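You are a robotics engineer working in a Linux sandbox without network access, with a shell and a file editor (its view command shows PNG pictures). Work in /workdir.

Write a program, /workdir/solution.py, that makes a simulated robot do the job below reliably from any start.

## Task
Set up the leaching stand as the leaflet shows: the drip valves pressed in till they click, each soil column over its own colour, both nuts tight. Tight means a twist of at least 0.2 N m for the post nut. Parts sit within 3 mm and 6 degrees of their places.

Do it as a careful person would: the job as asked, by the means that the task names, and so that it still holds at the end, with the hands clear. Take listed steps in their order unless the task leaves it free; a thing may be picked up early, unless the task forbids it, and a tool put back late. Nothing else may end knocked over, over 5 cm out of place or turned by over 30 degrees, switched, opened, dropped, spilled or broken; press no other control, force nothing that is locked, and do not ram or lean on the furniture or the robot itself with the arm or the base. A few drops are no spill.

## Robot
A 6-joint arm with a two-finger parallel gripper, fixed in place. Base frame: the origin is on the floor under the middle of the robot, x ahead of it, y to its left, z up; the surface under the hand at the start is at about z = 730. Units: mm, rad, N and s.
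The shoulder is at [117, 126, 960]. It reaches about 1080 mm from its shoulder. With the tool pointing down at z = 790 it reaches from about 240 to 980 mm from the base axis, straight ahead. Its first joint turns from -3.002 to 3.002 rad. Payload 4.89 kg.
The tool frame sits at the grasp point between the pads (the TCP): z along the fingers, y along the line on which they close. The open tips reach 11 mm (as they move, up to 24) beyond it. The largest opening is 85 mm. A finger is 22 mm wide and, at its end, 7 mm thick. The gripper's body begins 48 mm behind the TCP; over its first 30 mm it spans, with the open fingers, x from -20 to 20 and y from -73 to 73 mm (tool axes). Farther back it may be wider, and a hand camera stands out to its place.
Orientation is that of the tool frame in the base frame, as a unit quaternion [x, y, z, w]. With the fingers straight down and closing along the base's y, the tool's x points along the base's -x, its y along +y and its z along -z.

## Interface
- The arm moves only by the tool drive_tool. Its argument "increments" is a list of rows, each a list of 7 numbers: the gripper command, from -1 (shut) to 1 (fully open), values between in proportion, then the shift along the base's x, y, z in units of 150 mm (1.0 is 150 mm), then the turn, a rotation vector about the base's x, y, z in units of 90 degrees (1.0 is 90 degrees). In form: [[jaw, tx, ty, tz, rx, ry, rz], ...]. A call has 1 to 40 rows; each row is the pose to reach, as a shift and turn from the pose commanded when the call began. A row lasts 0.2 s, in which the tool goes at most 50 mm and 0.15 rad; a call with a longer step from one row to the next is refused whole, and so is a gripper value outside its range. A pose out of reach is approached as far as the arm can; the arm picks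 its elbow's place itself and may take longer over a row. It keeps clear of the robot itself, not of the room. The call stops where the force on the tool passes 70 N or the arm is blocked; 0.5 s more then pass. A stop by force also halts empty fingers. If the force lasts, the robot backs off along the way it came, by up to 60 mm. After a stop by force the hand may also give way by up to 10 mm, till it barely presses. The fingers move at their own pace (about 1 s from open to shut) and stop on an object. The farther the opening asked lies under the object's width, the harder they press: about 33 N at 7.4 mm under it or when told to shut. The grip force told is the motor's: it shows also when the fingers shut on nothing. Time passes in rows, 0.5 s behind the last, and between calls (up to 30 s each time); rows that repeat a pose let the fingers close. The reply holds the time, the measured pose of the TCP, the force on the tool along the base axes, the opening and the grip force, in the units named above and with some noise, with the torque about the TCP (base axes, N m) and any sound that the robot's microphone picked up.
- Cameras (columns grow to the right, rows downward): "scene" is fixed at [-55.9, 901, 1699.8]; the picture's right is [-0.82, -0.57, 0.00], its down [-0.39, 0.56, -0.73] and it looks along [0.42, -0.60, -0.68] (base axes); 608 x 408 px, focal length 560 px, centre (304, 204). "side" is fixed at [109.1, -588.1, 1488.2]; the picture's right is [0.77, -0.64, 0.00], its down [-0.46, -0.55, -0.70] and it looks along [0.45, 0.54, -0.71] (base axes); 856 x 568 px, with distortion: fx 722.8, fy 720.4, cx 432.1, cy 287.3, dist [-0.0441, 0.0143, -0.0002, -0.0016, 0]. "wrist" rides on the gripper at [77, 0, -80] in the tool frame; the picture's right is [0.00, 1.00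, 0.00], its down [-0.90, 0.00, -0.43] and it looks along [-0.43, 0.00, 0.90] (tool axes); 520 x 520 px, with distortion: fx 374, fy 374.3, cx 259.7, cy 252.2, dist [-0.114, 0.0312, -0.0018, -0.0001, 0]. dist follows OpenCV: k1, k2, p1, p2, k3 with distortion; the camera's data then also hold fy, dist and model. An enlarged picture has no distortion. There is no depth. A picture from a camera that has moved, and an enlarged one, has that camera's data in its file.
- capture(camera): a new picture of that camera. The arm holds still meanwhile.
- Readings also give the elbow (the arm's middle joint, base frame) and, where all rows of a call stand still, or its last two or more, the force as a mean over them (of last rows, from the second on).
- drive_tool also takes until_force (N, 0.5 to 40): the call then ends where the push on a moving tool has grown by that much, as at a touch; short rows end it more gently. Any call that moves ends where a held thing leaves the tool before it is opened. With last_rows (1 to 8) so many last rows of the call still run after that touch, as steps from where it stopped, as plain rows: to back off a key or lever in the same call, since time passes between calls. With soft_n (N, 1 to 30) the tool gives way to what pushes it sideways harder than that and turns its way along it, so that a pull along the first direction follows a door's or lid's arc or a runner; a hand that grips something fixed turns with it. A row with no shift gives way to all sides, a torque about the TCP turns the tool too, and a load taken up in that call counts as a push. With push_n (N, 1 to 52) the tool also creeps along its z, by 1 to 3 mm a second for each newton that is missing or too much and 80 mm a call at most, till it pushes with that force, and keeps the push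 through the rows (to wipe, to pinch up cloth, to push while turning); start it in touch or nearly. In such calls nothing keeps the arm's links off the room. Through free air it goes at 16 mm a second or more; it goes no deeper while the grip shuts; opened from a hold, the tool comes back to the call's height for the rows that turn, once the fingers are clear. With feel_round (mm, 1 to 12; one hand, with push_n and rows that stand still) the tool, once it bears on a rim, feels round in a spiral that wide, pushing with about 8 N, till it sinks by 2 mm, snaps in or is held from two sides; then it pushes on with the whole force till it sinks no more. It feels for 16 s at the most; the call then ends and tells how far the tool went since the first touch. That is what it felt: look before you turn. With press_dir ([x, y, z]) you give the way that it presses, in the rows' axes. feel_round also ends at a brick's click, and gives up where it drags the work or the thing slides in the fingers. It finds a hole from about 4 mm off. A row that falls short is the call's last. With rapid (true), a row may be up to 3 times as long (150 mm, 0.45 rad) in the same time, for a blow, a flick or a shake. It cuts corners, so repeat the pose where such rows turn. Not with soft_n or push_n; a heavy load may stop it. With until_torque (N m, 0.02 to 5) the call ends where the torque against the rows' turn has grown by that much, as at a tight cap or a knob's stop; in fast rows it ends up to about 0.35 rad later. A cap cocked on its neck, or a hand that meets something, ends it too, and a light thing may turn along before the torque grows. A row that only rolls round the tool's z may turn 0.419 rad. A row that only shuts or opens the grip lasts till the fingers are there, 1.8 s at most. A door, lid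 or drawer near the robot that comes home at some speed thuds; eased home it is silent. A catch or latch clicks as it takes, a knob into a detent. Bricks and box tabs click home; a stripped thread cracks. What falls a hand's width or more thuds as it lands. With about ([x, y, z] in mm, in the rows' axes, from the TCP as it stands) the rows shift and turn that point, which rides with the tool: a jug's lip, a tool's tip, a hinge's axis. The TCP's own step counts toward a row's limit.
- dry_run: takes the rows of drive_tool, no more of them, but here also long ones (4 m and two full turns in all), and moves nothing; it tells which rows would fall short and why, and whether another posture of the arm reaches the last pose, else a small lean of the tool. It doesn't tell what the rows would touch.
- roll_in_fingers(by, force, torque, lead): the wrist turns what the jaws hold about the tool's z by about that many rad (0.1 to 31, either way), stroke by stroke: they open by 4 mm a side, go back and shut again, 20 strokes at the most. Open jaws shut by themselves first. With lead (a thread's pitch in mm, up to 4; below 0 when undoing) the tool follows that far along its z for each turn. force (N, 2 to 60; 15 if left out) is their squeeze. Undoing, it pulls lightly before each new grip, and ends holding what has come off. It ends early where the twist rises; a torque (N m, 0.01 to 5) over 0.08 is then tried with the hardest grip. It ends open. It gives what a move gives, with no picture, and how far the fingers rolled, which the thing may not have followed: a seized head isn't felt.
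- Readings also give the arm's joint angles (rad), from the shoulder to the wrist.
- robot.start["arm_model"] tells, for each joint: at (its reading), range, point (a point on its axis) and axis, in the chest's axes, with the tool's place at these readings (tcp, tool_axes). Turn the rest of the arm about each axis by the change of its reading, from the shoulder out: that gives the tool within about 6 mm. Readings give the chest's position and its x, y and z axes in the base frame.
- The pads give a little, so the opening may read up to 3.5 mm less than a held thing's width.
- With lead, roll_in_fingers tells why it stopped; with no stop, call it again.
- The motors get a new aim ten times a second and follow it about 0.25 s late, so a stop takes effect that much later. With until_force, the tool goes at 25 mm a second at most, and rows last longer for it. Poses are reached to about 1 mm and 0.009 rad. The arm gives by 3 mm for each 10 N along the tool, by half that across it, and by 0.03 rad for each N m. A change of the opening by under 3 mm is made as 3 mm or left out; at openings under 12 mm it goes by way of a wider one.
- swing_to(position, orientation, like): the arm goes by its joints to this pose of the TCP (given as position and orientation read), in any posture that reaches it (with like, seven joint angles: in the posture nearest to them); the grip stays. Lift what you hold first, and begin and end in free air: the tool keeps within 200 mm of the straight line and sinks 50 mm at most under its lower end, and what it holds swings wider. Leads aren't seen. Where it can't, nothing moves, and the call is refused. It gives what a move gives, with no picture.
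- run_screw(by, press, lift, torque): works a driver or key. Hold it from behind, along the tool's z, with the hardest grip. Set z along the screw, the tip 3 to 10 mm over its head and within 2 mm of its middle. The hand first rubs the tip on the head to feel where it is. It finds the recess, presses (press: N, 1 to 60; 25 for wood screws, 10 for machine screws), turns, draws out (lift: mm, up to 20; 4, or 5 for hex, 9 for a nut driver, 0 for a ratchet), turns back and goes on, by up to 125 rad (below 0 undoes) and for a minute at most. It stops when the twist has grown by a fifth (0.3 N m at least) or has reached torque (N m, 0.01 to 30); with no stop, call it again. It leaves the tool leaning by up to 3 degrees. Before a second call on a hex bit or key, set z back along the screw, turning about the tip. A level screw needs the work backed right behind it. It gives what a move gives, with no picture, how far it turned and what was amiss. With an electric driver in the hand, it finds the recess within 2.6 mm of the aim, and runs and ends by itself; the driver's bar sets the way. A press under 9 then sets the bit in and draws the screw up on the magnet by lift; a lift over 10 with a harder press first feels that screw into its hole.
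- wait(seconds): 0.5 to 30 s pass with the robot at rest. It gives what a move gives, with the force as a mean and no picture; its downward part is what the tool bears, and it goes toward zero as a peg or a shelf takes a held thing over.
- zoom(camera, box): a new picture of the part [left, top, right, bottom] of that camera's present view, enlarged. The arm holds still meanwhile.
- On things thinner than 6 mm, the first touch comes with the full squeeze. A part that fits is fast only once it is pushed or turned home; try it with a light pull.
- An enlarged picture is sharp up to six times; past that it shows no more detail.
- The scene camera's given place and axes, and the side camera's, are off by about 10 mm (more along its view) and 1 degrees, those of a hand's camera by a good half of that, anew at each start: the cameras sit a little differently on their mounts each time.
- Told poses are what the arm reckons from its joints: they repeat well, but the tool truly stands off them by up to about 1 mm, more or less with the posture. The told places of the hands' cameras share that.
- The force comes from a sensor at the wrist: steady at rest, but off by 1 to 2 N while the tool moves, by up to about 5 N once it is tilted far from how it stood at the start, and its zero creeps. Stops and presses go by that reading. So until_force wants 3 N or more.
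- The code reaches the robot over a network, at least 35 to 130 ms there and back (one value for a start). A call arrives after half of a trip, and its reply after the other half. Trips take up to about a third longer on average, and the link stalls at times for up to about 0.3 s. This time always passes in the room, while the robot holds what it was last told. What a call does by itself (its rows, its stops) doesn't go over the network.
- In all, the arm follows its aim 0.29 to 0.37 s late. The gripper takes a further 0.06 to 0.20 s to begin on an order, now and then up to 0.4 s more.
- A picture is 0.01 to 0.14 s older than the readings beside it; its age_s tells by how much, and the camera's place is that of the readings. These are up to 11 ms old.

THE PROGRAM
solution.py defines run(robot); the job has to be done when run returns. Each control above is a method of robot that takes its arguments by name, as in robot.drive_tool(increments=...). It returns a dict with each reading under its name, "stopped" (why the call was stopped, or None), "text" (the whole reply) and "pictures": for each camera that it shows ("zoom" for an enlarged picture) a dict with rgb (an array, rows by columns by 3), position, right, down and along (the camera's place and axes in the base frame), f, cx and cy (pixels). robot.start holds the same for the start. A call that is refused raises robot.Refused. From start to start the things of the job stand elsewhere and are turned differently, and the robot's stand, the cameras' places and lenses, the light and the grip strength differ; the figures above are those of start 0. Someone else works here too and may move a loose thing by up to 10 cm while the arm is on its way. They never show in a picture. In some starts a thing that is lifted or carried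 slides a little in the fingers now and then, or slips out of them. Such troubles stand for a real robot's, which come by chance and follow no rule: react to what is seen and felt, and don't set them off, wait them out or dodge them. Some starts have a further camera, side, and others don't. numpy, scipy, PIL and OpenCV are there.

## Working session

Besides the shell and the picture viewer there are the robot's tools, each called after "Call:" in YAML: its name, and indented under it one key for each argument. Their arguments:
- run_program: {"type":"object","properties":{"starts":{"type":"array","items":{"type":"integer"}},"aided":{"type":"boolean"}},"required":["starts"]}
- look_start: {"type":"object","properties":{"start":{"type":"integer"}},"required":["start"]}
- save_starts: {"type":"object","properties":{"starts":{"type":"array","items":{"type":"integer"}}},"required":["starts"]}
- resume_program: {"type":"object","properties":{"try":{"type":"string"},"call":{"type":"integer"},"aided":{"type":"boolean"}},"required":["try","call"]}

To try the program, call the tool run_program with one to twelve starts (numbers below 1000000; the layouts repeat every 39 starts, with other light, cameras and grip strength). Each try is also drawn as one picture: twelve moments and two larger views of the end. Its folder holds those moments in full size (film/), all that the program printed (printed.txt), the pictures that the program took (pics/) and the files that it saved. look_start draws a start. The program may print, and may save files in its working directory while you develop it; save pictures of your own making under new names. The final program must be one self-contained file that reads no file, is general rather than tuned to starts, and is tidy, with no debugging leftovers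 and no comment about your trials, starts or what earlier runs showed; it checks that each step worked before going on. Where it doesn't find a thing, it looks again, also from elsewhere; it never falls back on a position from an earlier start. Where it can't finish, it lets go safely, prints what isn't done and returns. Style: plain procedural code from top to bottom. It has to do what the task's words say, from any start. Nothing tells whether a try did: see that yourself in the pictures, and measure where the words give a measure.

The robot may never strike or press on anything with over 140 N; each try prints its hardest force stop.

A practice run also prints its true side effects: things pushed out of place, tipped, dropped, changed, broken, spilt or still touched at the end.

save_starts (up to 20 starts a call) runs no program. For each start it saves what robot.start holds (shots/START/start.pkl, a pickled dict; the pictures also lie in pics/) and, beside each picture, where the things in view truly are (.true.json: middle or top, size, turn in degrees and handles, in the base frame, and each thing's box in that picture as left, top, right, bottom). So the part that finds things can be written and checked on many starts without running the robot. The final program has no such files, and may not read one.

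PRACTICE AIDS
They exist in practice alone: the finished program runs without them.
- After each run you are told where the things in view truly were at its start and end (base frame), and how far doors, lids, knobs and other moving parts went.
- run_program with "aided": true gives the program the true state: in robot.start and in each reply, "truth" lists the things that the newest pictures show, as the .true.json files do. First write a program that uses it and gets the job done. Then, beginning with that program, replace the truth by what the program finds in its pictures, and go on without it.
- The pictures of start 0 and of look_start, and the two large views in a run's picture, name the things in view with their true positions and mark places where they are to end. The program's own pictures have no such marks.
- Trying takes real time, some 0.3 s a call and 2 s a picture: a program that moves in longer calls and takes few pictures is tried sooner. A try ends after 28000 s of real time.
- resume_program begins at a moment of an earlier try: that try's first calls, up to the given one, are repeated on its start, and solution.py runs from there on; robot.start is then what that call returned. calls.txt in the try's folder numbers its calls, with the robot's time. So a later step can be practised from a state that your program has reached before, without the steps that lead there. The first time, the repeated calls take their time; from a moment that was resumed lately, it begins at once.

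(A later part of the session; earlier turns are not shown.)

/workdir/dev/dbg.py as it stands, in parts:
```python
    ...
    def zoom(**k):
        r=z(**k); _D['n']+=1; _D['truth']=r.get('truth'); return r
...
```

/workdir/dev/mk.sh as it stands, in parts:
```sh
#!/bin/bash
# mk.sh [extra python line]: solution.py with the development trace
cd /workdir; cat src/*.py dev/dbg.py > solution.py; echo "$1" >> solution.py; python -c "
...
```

View /workdir/pics/end_a.png

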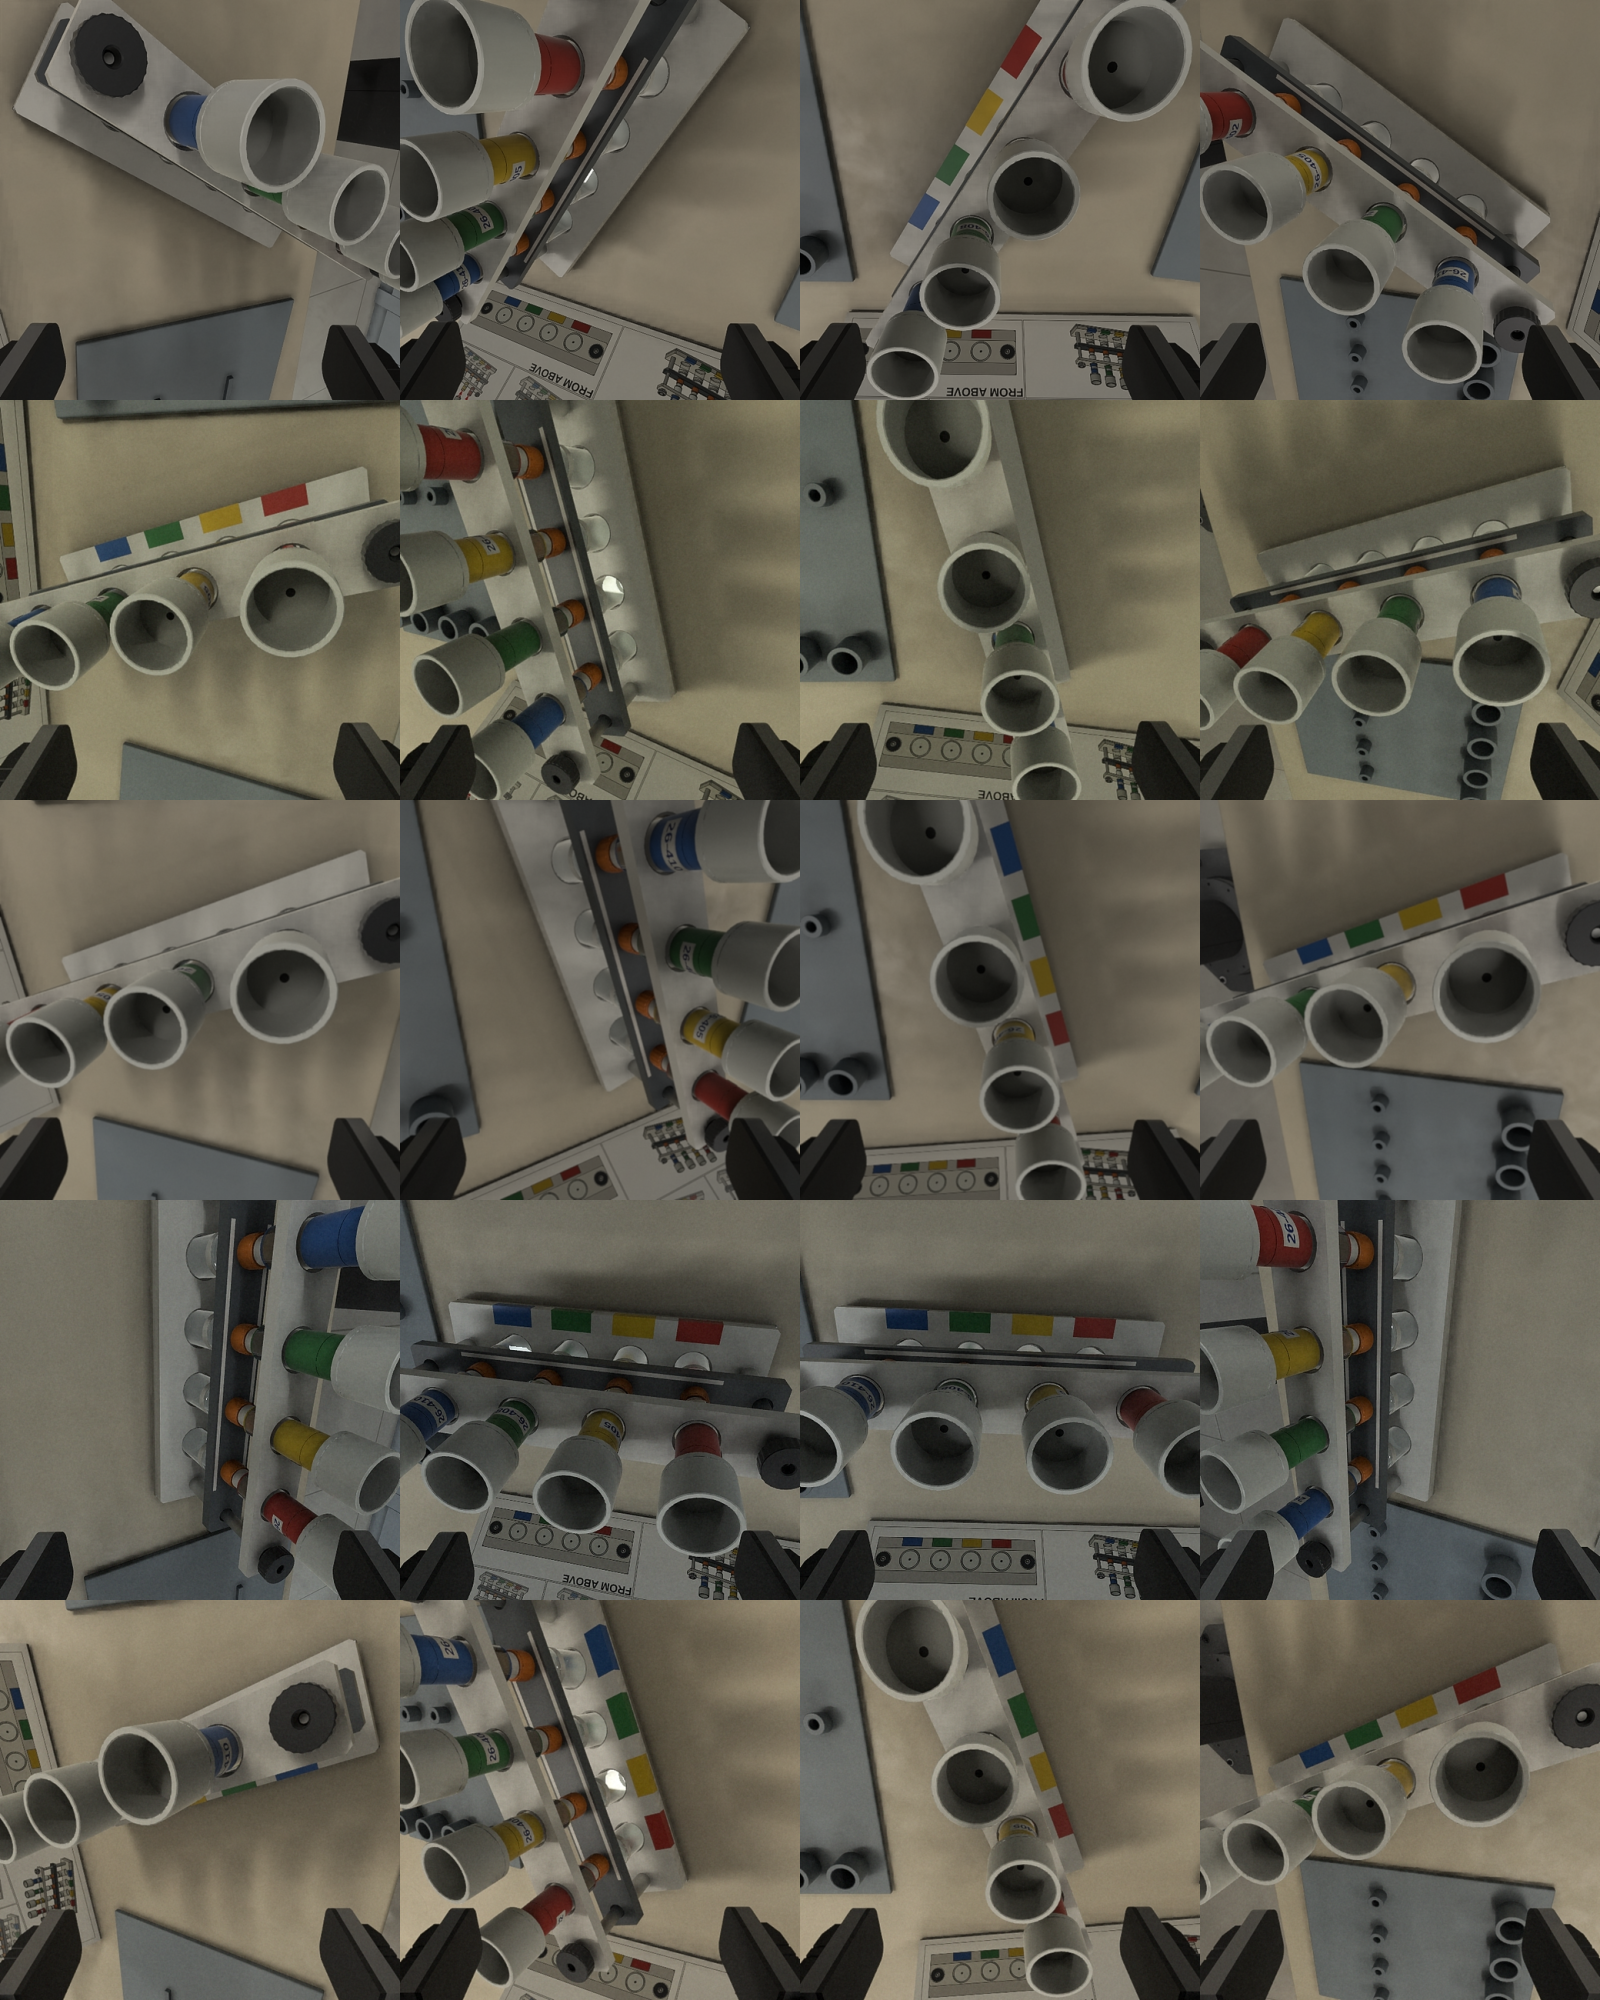

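View /workdir/pics/end_b.png

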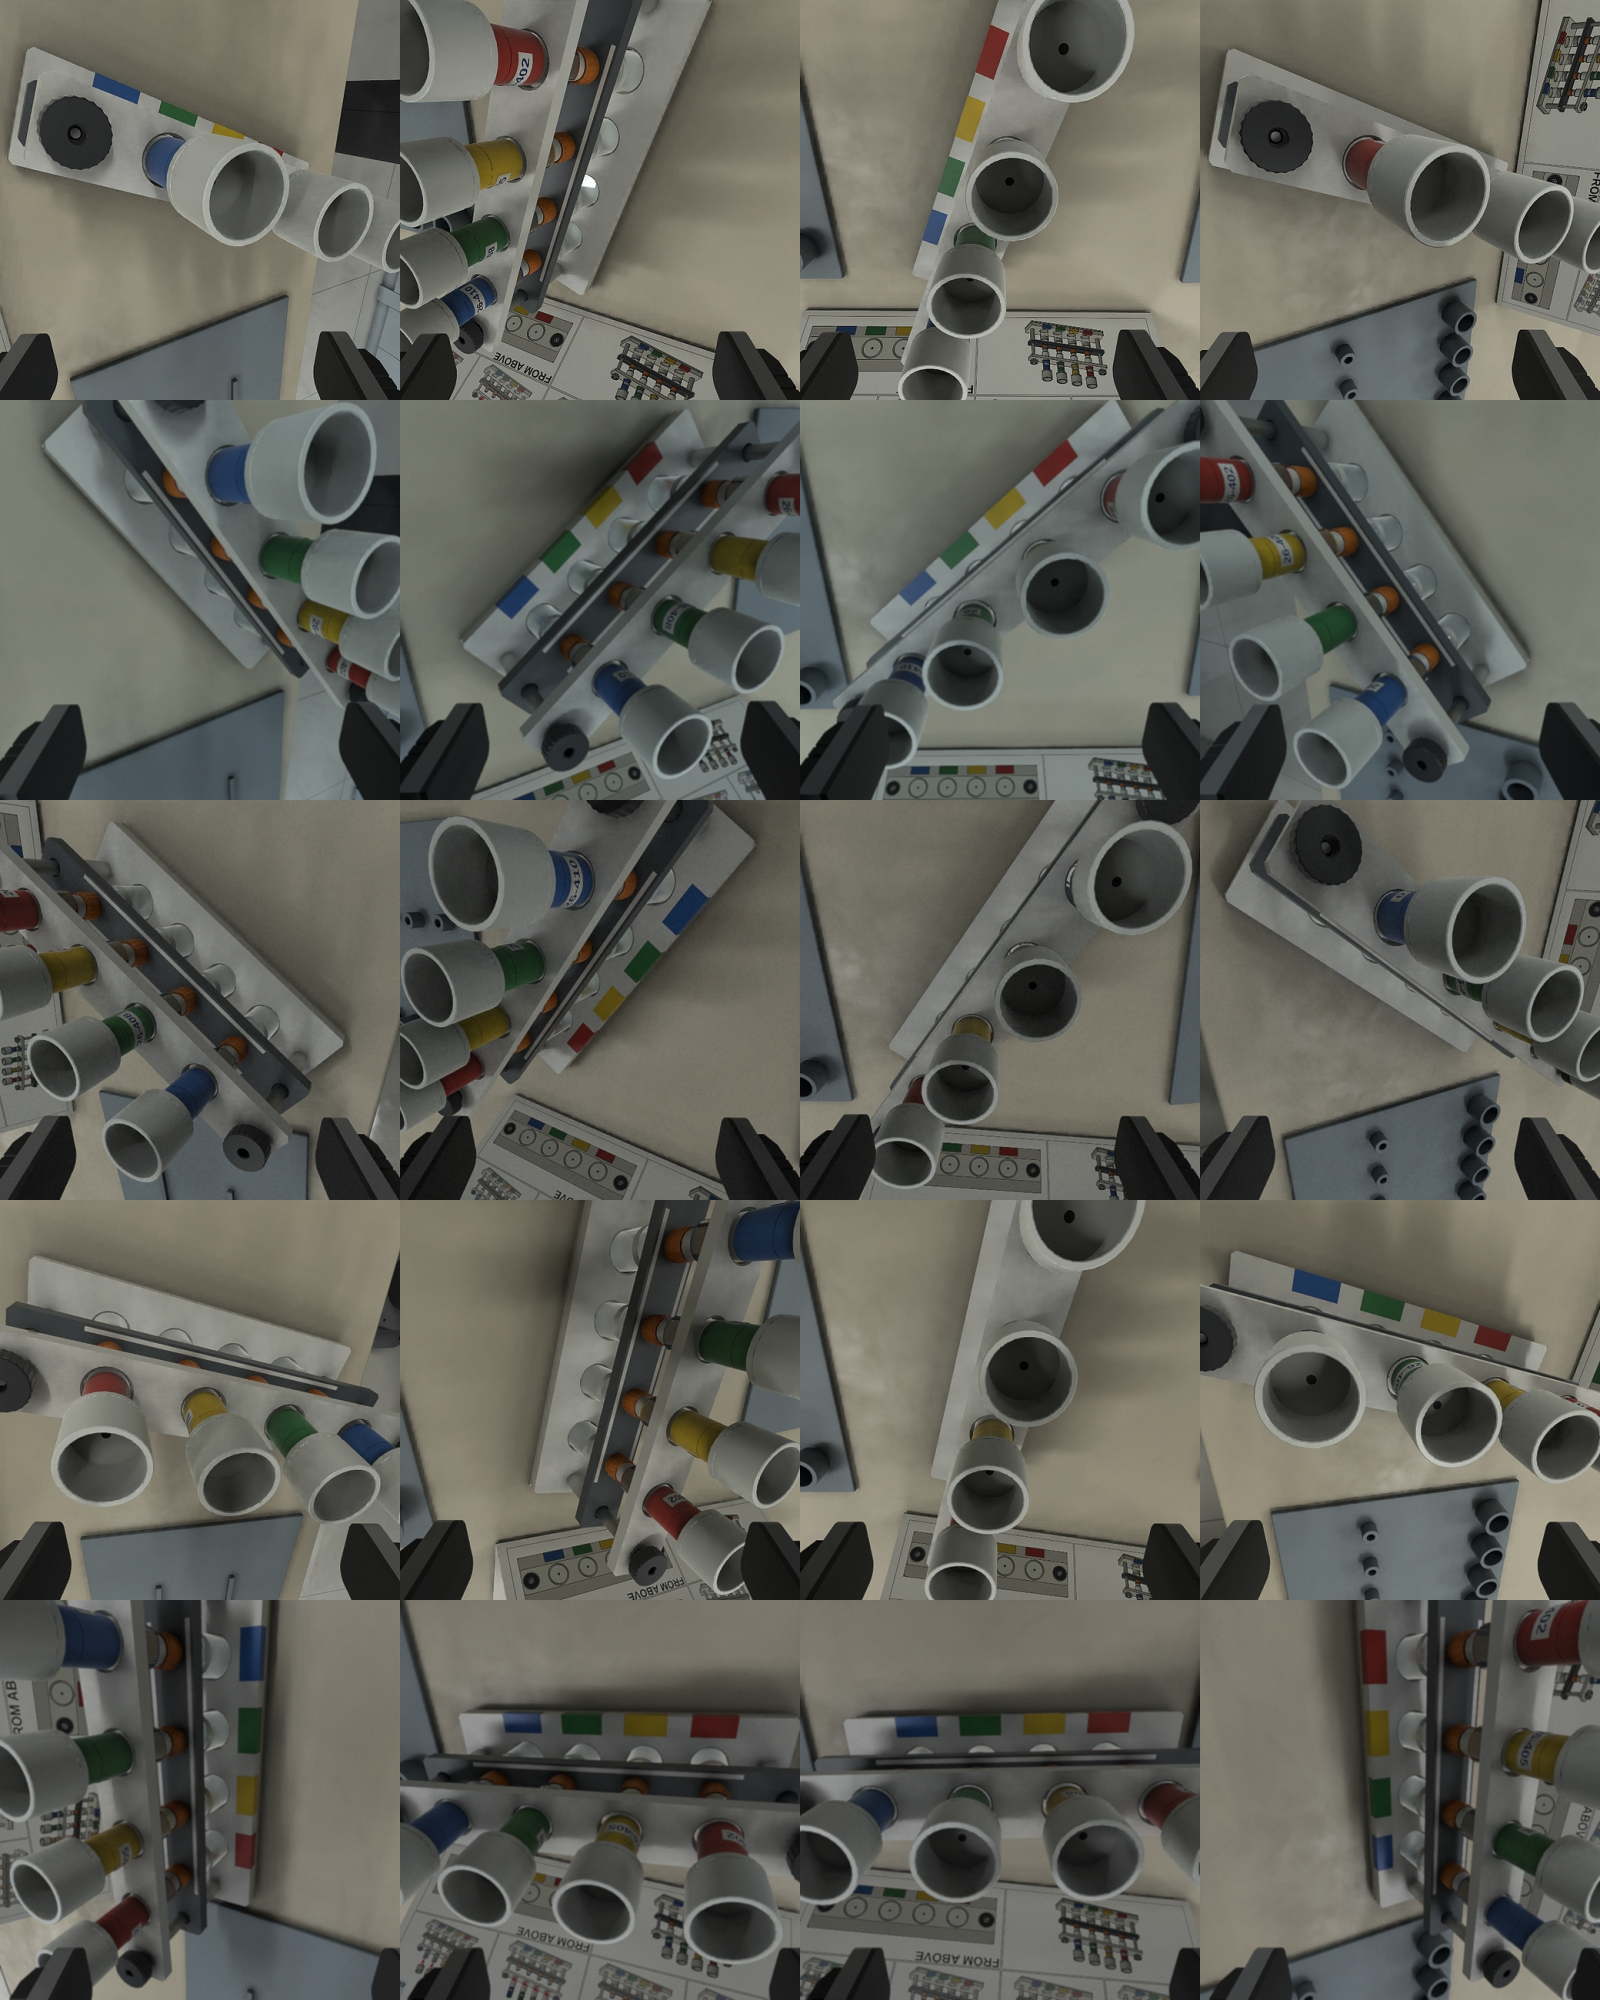

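```bash
cd /workdir && cat > tmp/near3.py <<'E'
import cv2,numpy as np,glob,os
E=[(223,233,244,200,210),(223,555,564,502,510),(223,910,918,847,855),(223,1048,1056,982,990),(223,1181,1195,1113,1126),(224,165,173,140,147),(228,517,525,466,474),(229,1137,1144,1069,1076),(231,237,245,204,211)]
rows=[]
for s,n,m,a,b in E:
    t={int(l.split()[0]):float(l.split()[1]) for l in open(f'runs/046_start{s}/calls.txt')}
    print(s,n,[round(t[k]-t[k-1],1) for k in range(a+1,b+1)])
    P=sorted(glob.glob(f'runs/046_start{s}/pics/*zoom.png'),key=lambda p:int(os.path.basename(p).split('_')[0]))
    N=[int(os.path.basename(p).split('_')[0]) for p in P]; i=N.index(n)
    T=[]
    for k in (i-1,i,i+1,i+3,i+5,i+6):
        im=cv2.resize(cv2.imread(P[k]),(250,250),interpolation=cv2.INTER_AREA)
        cv2.putText(im,f'{s} {N[k]}',(5,20),0,.6,(0,255,255),2); T.append(im)
    rows.append(np.hstack(T))
cv2.imwrite('pics/m.png',np.vstack(rows[:5])); cv2.imwrite('pics/m2.png',np.vstack(rows[5:]))
E
python tmp/near3.py; for s in 222 223 224 225 226 227 228 229 230 231; do echo $s $(grep -c roll_in runs/046_start$s/calls.txt); done; grep -v "drive_tool$\|zoom$" runs/046_start226/calls.txt | head -20
```

```text
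223 233 [5.2, 2.2, 2.2, 2.0, 1.6, 3.2, 1.1, 3.6, 1.2, 0.1]
223 555 [5.0, 2.2, 1.8, 2.0, 1.9, 3.6, 1.2, 0.1]
223 910 [4.8, 2.2, 2.0, 1.7, 1.1, 3.8, 1.2, 0.1]
223 1048 [4.3, 2.2, 1.9, 1.4, 1.1, 2.2, 1.2, 0.2]
223 1181 [25.5, 3.4, 1.2, 5.2, 2.2, 4.6, 1.0, 2.3, 1.8, 5.2, 2.2, 1.1, 0.2]
224 165 [1.7, 1.5, 1.2, 1.8, 1.9, 1.1, 0.1]
228 517 [4.9, 2.3, 1.9, 1.6, 1.0, 4.1, 1.1, 0.1]
229 1137 [1.6, 1.5, 1.6, 1.8, 1.9, 1.1, 0.0]
231 237 [1.6, 1.5, 1.9, 1.8, 3.9, 1.2, 0.0]
222 6
223 6
224 6
225 6
226 4
227 6
228 6
229 6
230 8
231 6
725 1406.3 s roll_in_fingers
726 1480.6 s roll_in_fingers
774 1636.7 s roll_in_fingers
775 1709.2 s roll_in_fingers
```

View /workdir/pics/m.png

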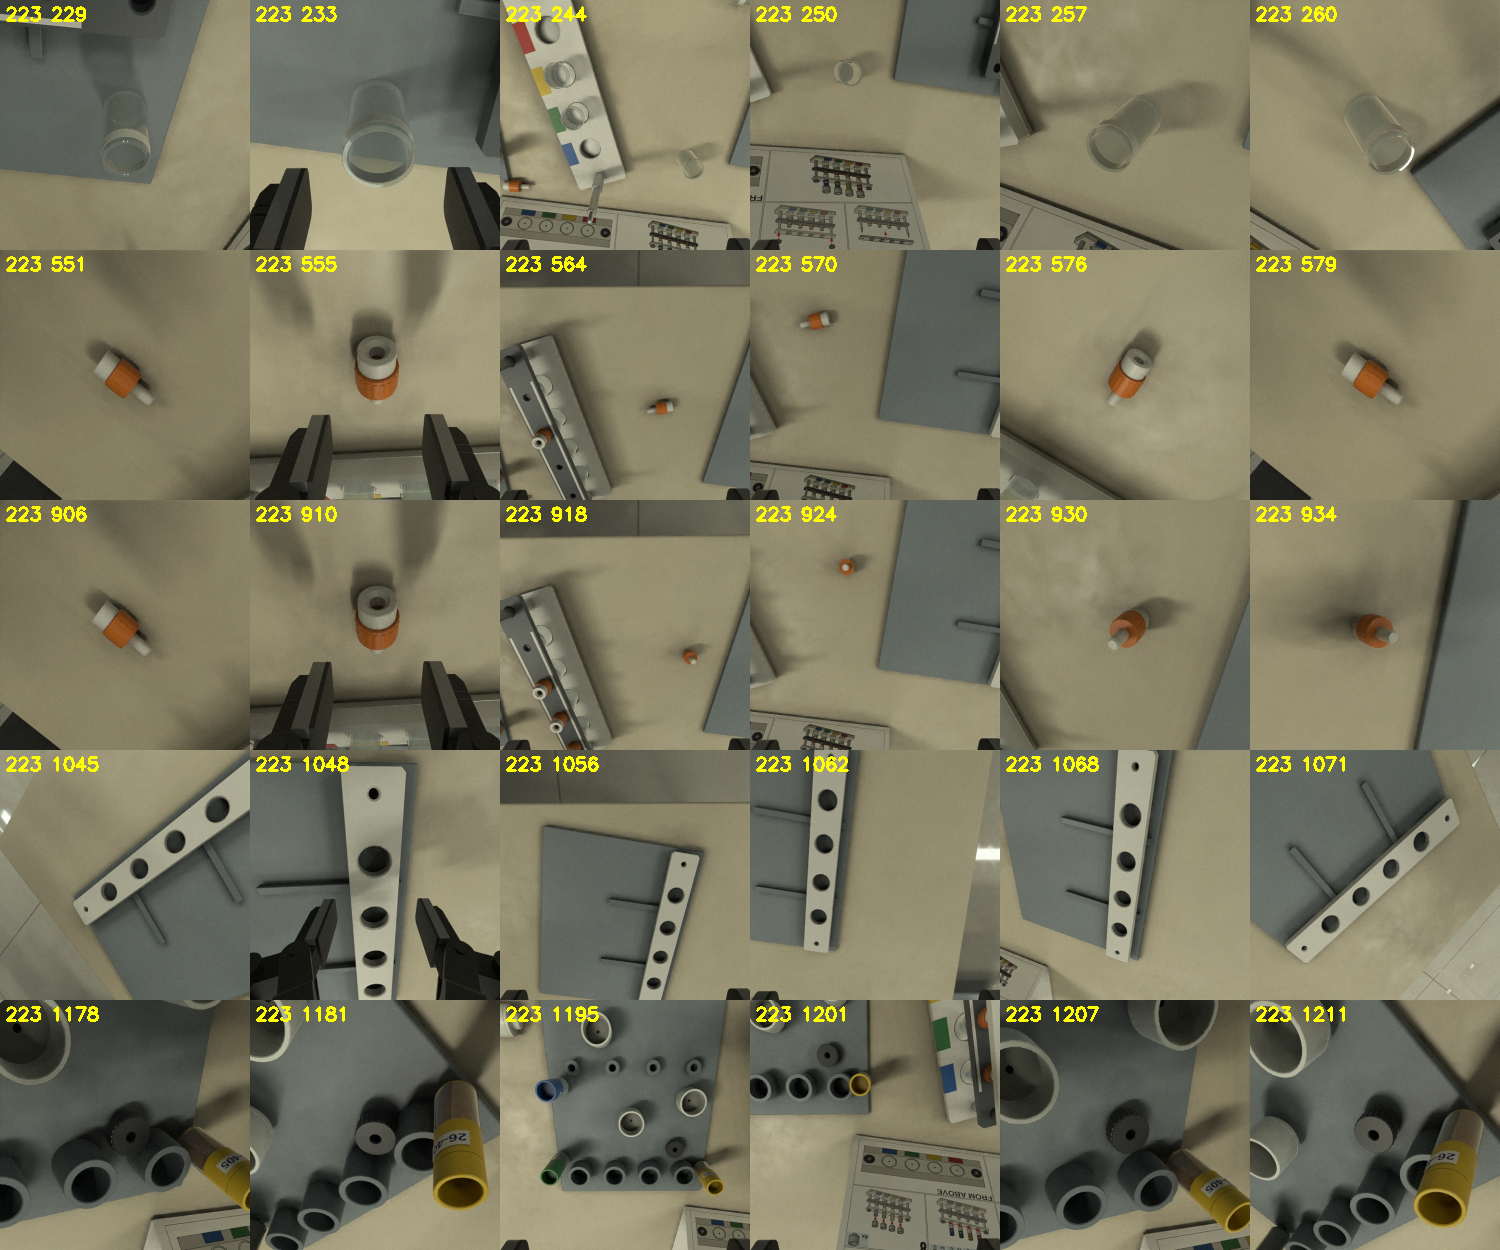

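View /workdir/pics/m2.png

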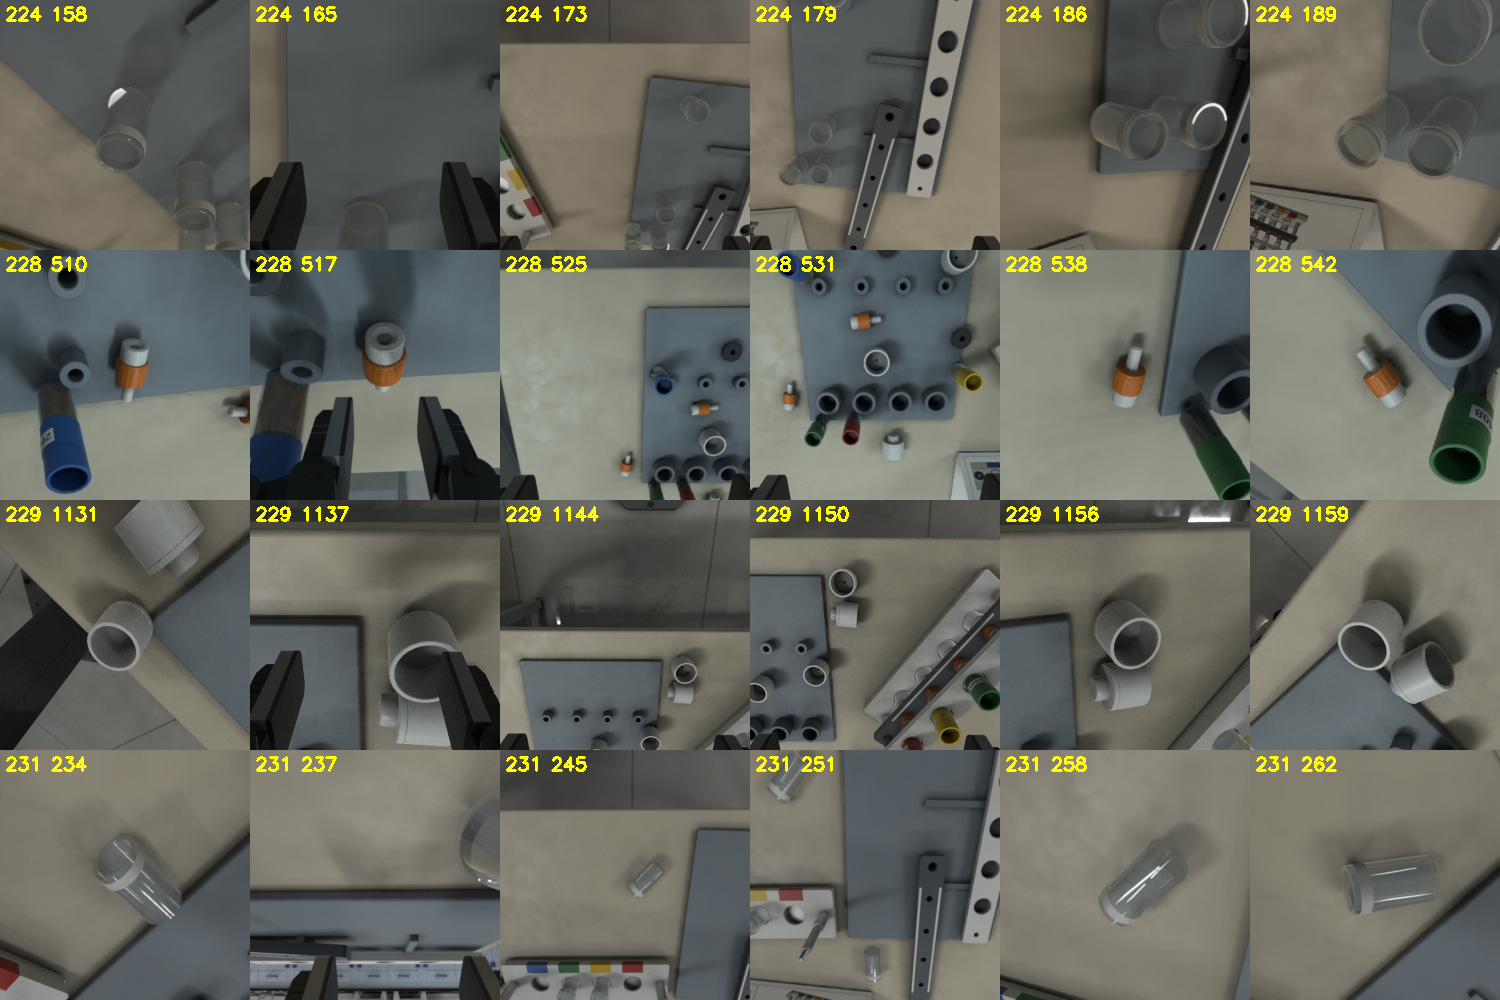

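```bash
cd /workdir && python - <<'E'
import ast,re,glob,os,cv2,numpy as np
for s in range(222,232):
    C=[l.split() for l in open(f'runs/046_start{s}/calls.txt')]
    print(s,[(c[0],round(float(c[1])-float(C[i-1][1]))) for i,c in enumerate(C) if c[3]=='roll_in_fingers'])
src=open('solution.py').read(); T=ast.parse(src)
names=[n.name for n in T.body if isinstance(n,ast.FunctionDef)]+[t.id for n in T.body if isinstance(n,ast.Assign) for tt in n.targets for t in ast.walk(tt) if isinstance(t,ast.Name)]+[a.asname or a.name for n in T.body if isinstance(n,(ast.Import,ast.ImportFrom)) for a in n.names]
print('unused',[n for n in names if len(re.findall(r'\b'+n+r'\b',src))<2])
P=sorted(glob.glob('runs/046_start223/pics/*zoom.png'),key=lambda p:int(os.path.basename(p).split('_')[0]))
P=[p for p in P if 579<=int(os.path.basename(p).split('_')[0])<=793]
I=[]
for p in P:
    im=cv2.resize(cv2.imread(p),(160,160),interpolation=cv2.INTER_AREA); cv2.putText(im,os.path.basename(p).split('_')[0],(3,14),0,.45,(0,255,255),1); I.append(im)
I+= [0*im]*(-len(I)%10)
cv2.imwrite('pics/m.png',np.vstack([np.hstack(I[k:k+10]) for k in range(0,len(I),10)]))
E
grep -n "^import\|^from\|print(" solution.py; grep -n -i "trial\|debug\|todo\|earlier run\|start [0-9]\|truth\|imwrite\|open(" solution.py; cmp solution.py dev/solution_046.py && echo unchanged
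```

```text
222 [('778', 66), ('779', 64), ('780', 22), ('830', 66), ('831', 63), ('832', 21)]
223 [('1097', 66), ('1098', 64), ('1099', 35), ('1176', 67), ('1177', 64), ('1178', 36)]
224 [('895', 67), ('896', 64), ('897', 25), ('950', 66), ('951', 64), ('952', 25)]
225 [('775', 66), ('776', 66), ('777', 27), ('823', 68), ('824', 66), ('825', 27)]
226 [('725', 70), ('726', 74), ('774', 70), ('775', 72)]
227 [('719', 65), ('720', 64), ('721', 38), ('766', 65), ('767', 64), ('768', 37)]
228 [('782', 66), ('783', 64), ('784', 24), ('832', 66), ('833', 65), ('834', 24)]
229 [('799', 66), ('800', 64), ('801', 35), ('855', 68), ('856', 65), ('857', 25)]
230 [('755', 65), ('756', 66), ('757', 49), ('769', 22), ('809', 65), ('810', 65), ('811', 50), ('823', 22)]
231 [('834', 67), ('835', 65), ('836', 25), ('882', 68), ('883', 67), ('884', 36)]
unused []
6:from functools import lru_cache
7:from itertools import product
9:import cv2
10:import numpy as np
11:from numpy.lib.stride_tricks import sliding_window_view
12:from scipy.spatial.transform import Rotation
1915:        print("The stand is set up.")
1918:        print(f"Stopped: {trouble}. Not fitted: {', '.join(undone)}.")
unchanged
```

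View /workdir/pics/m.png

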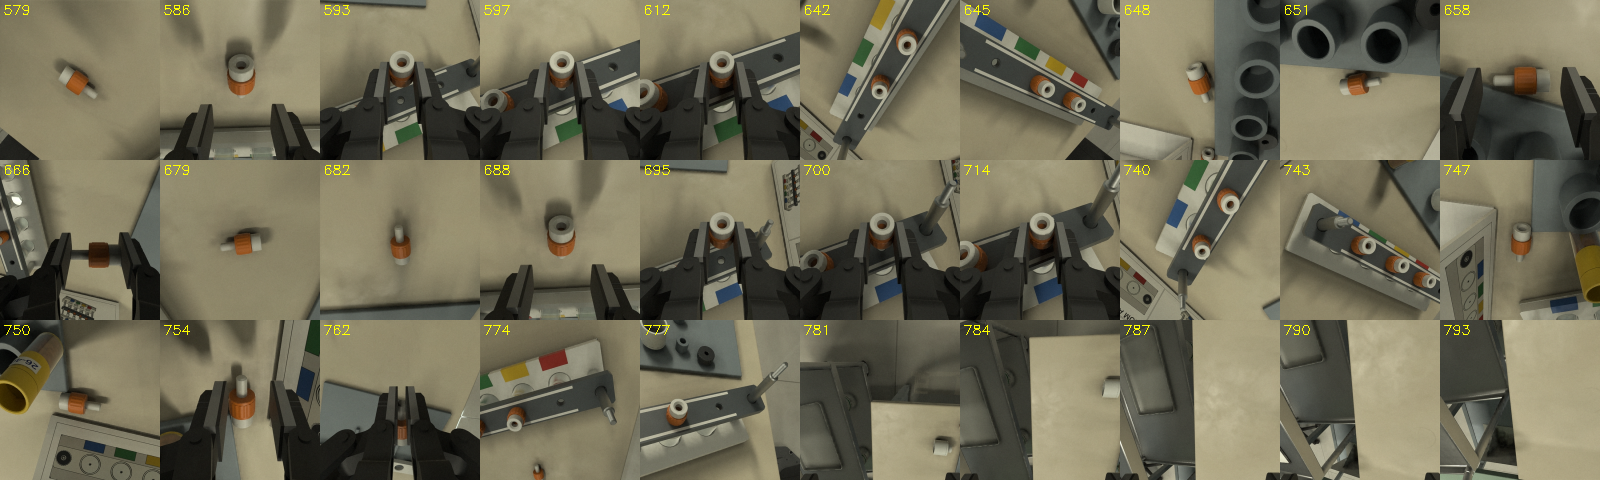

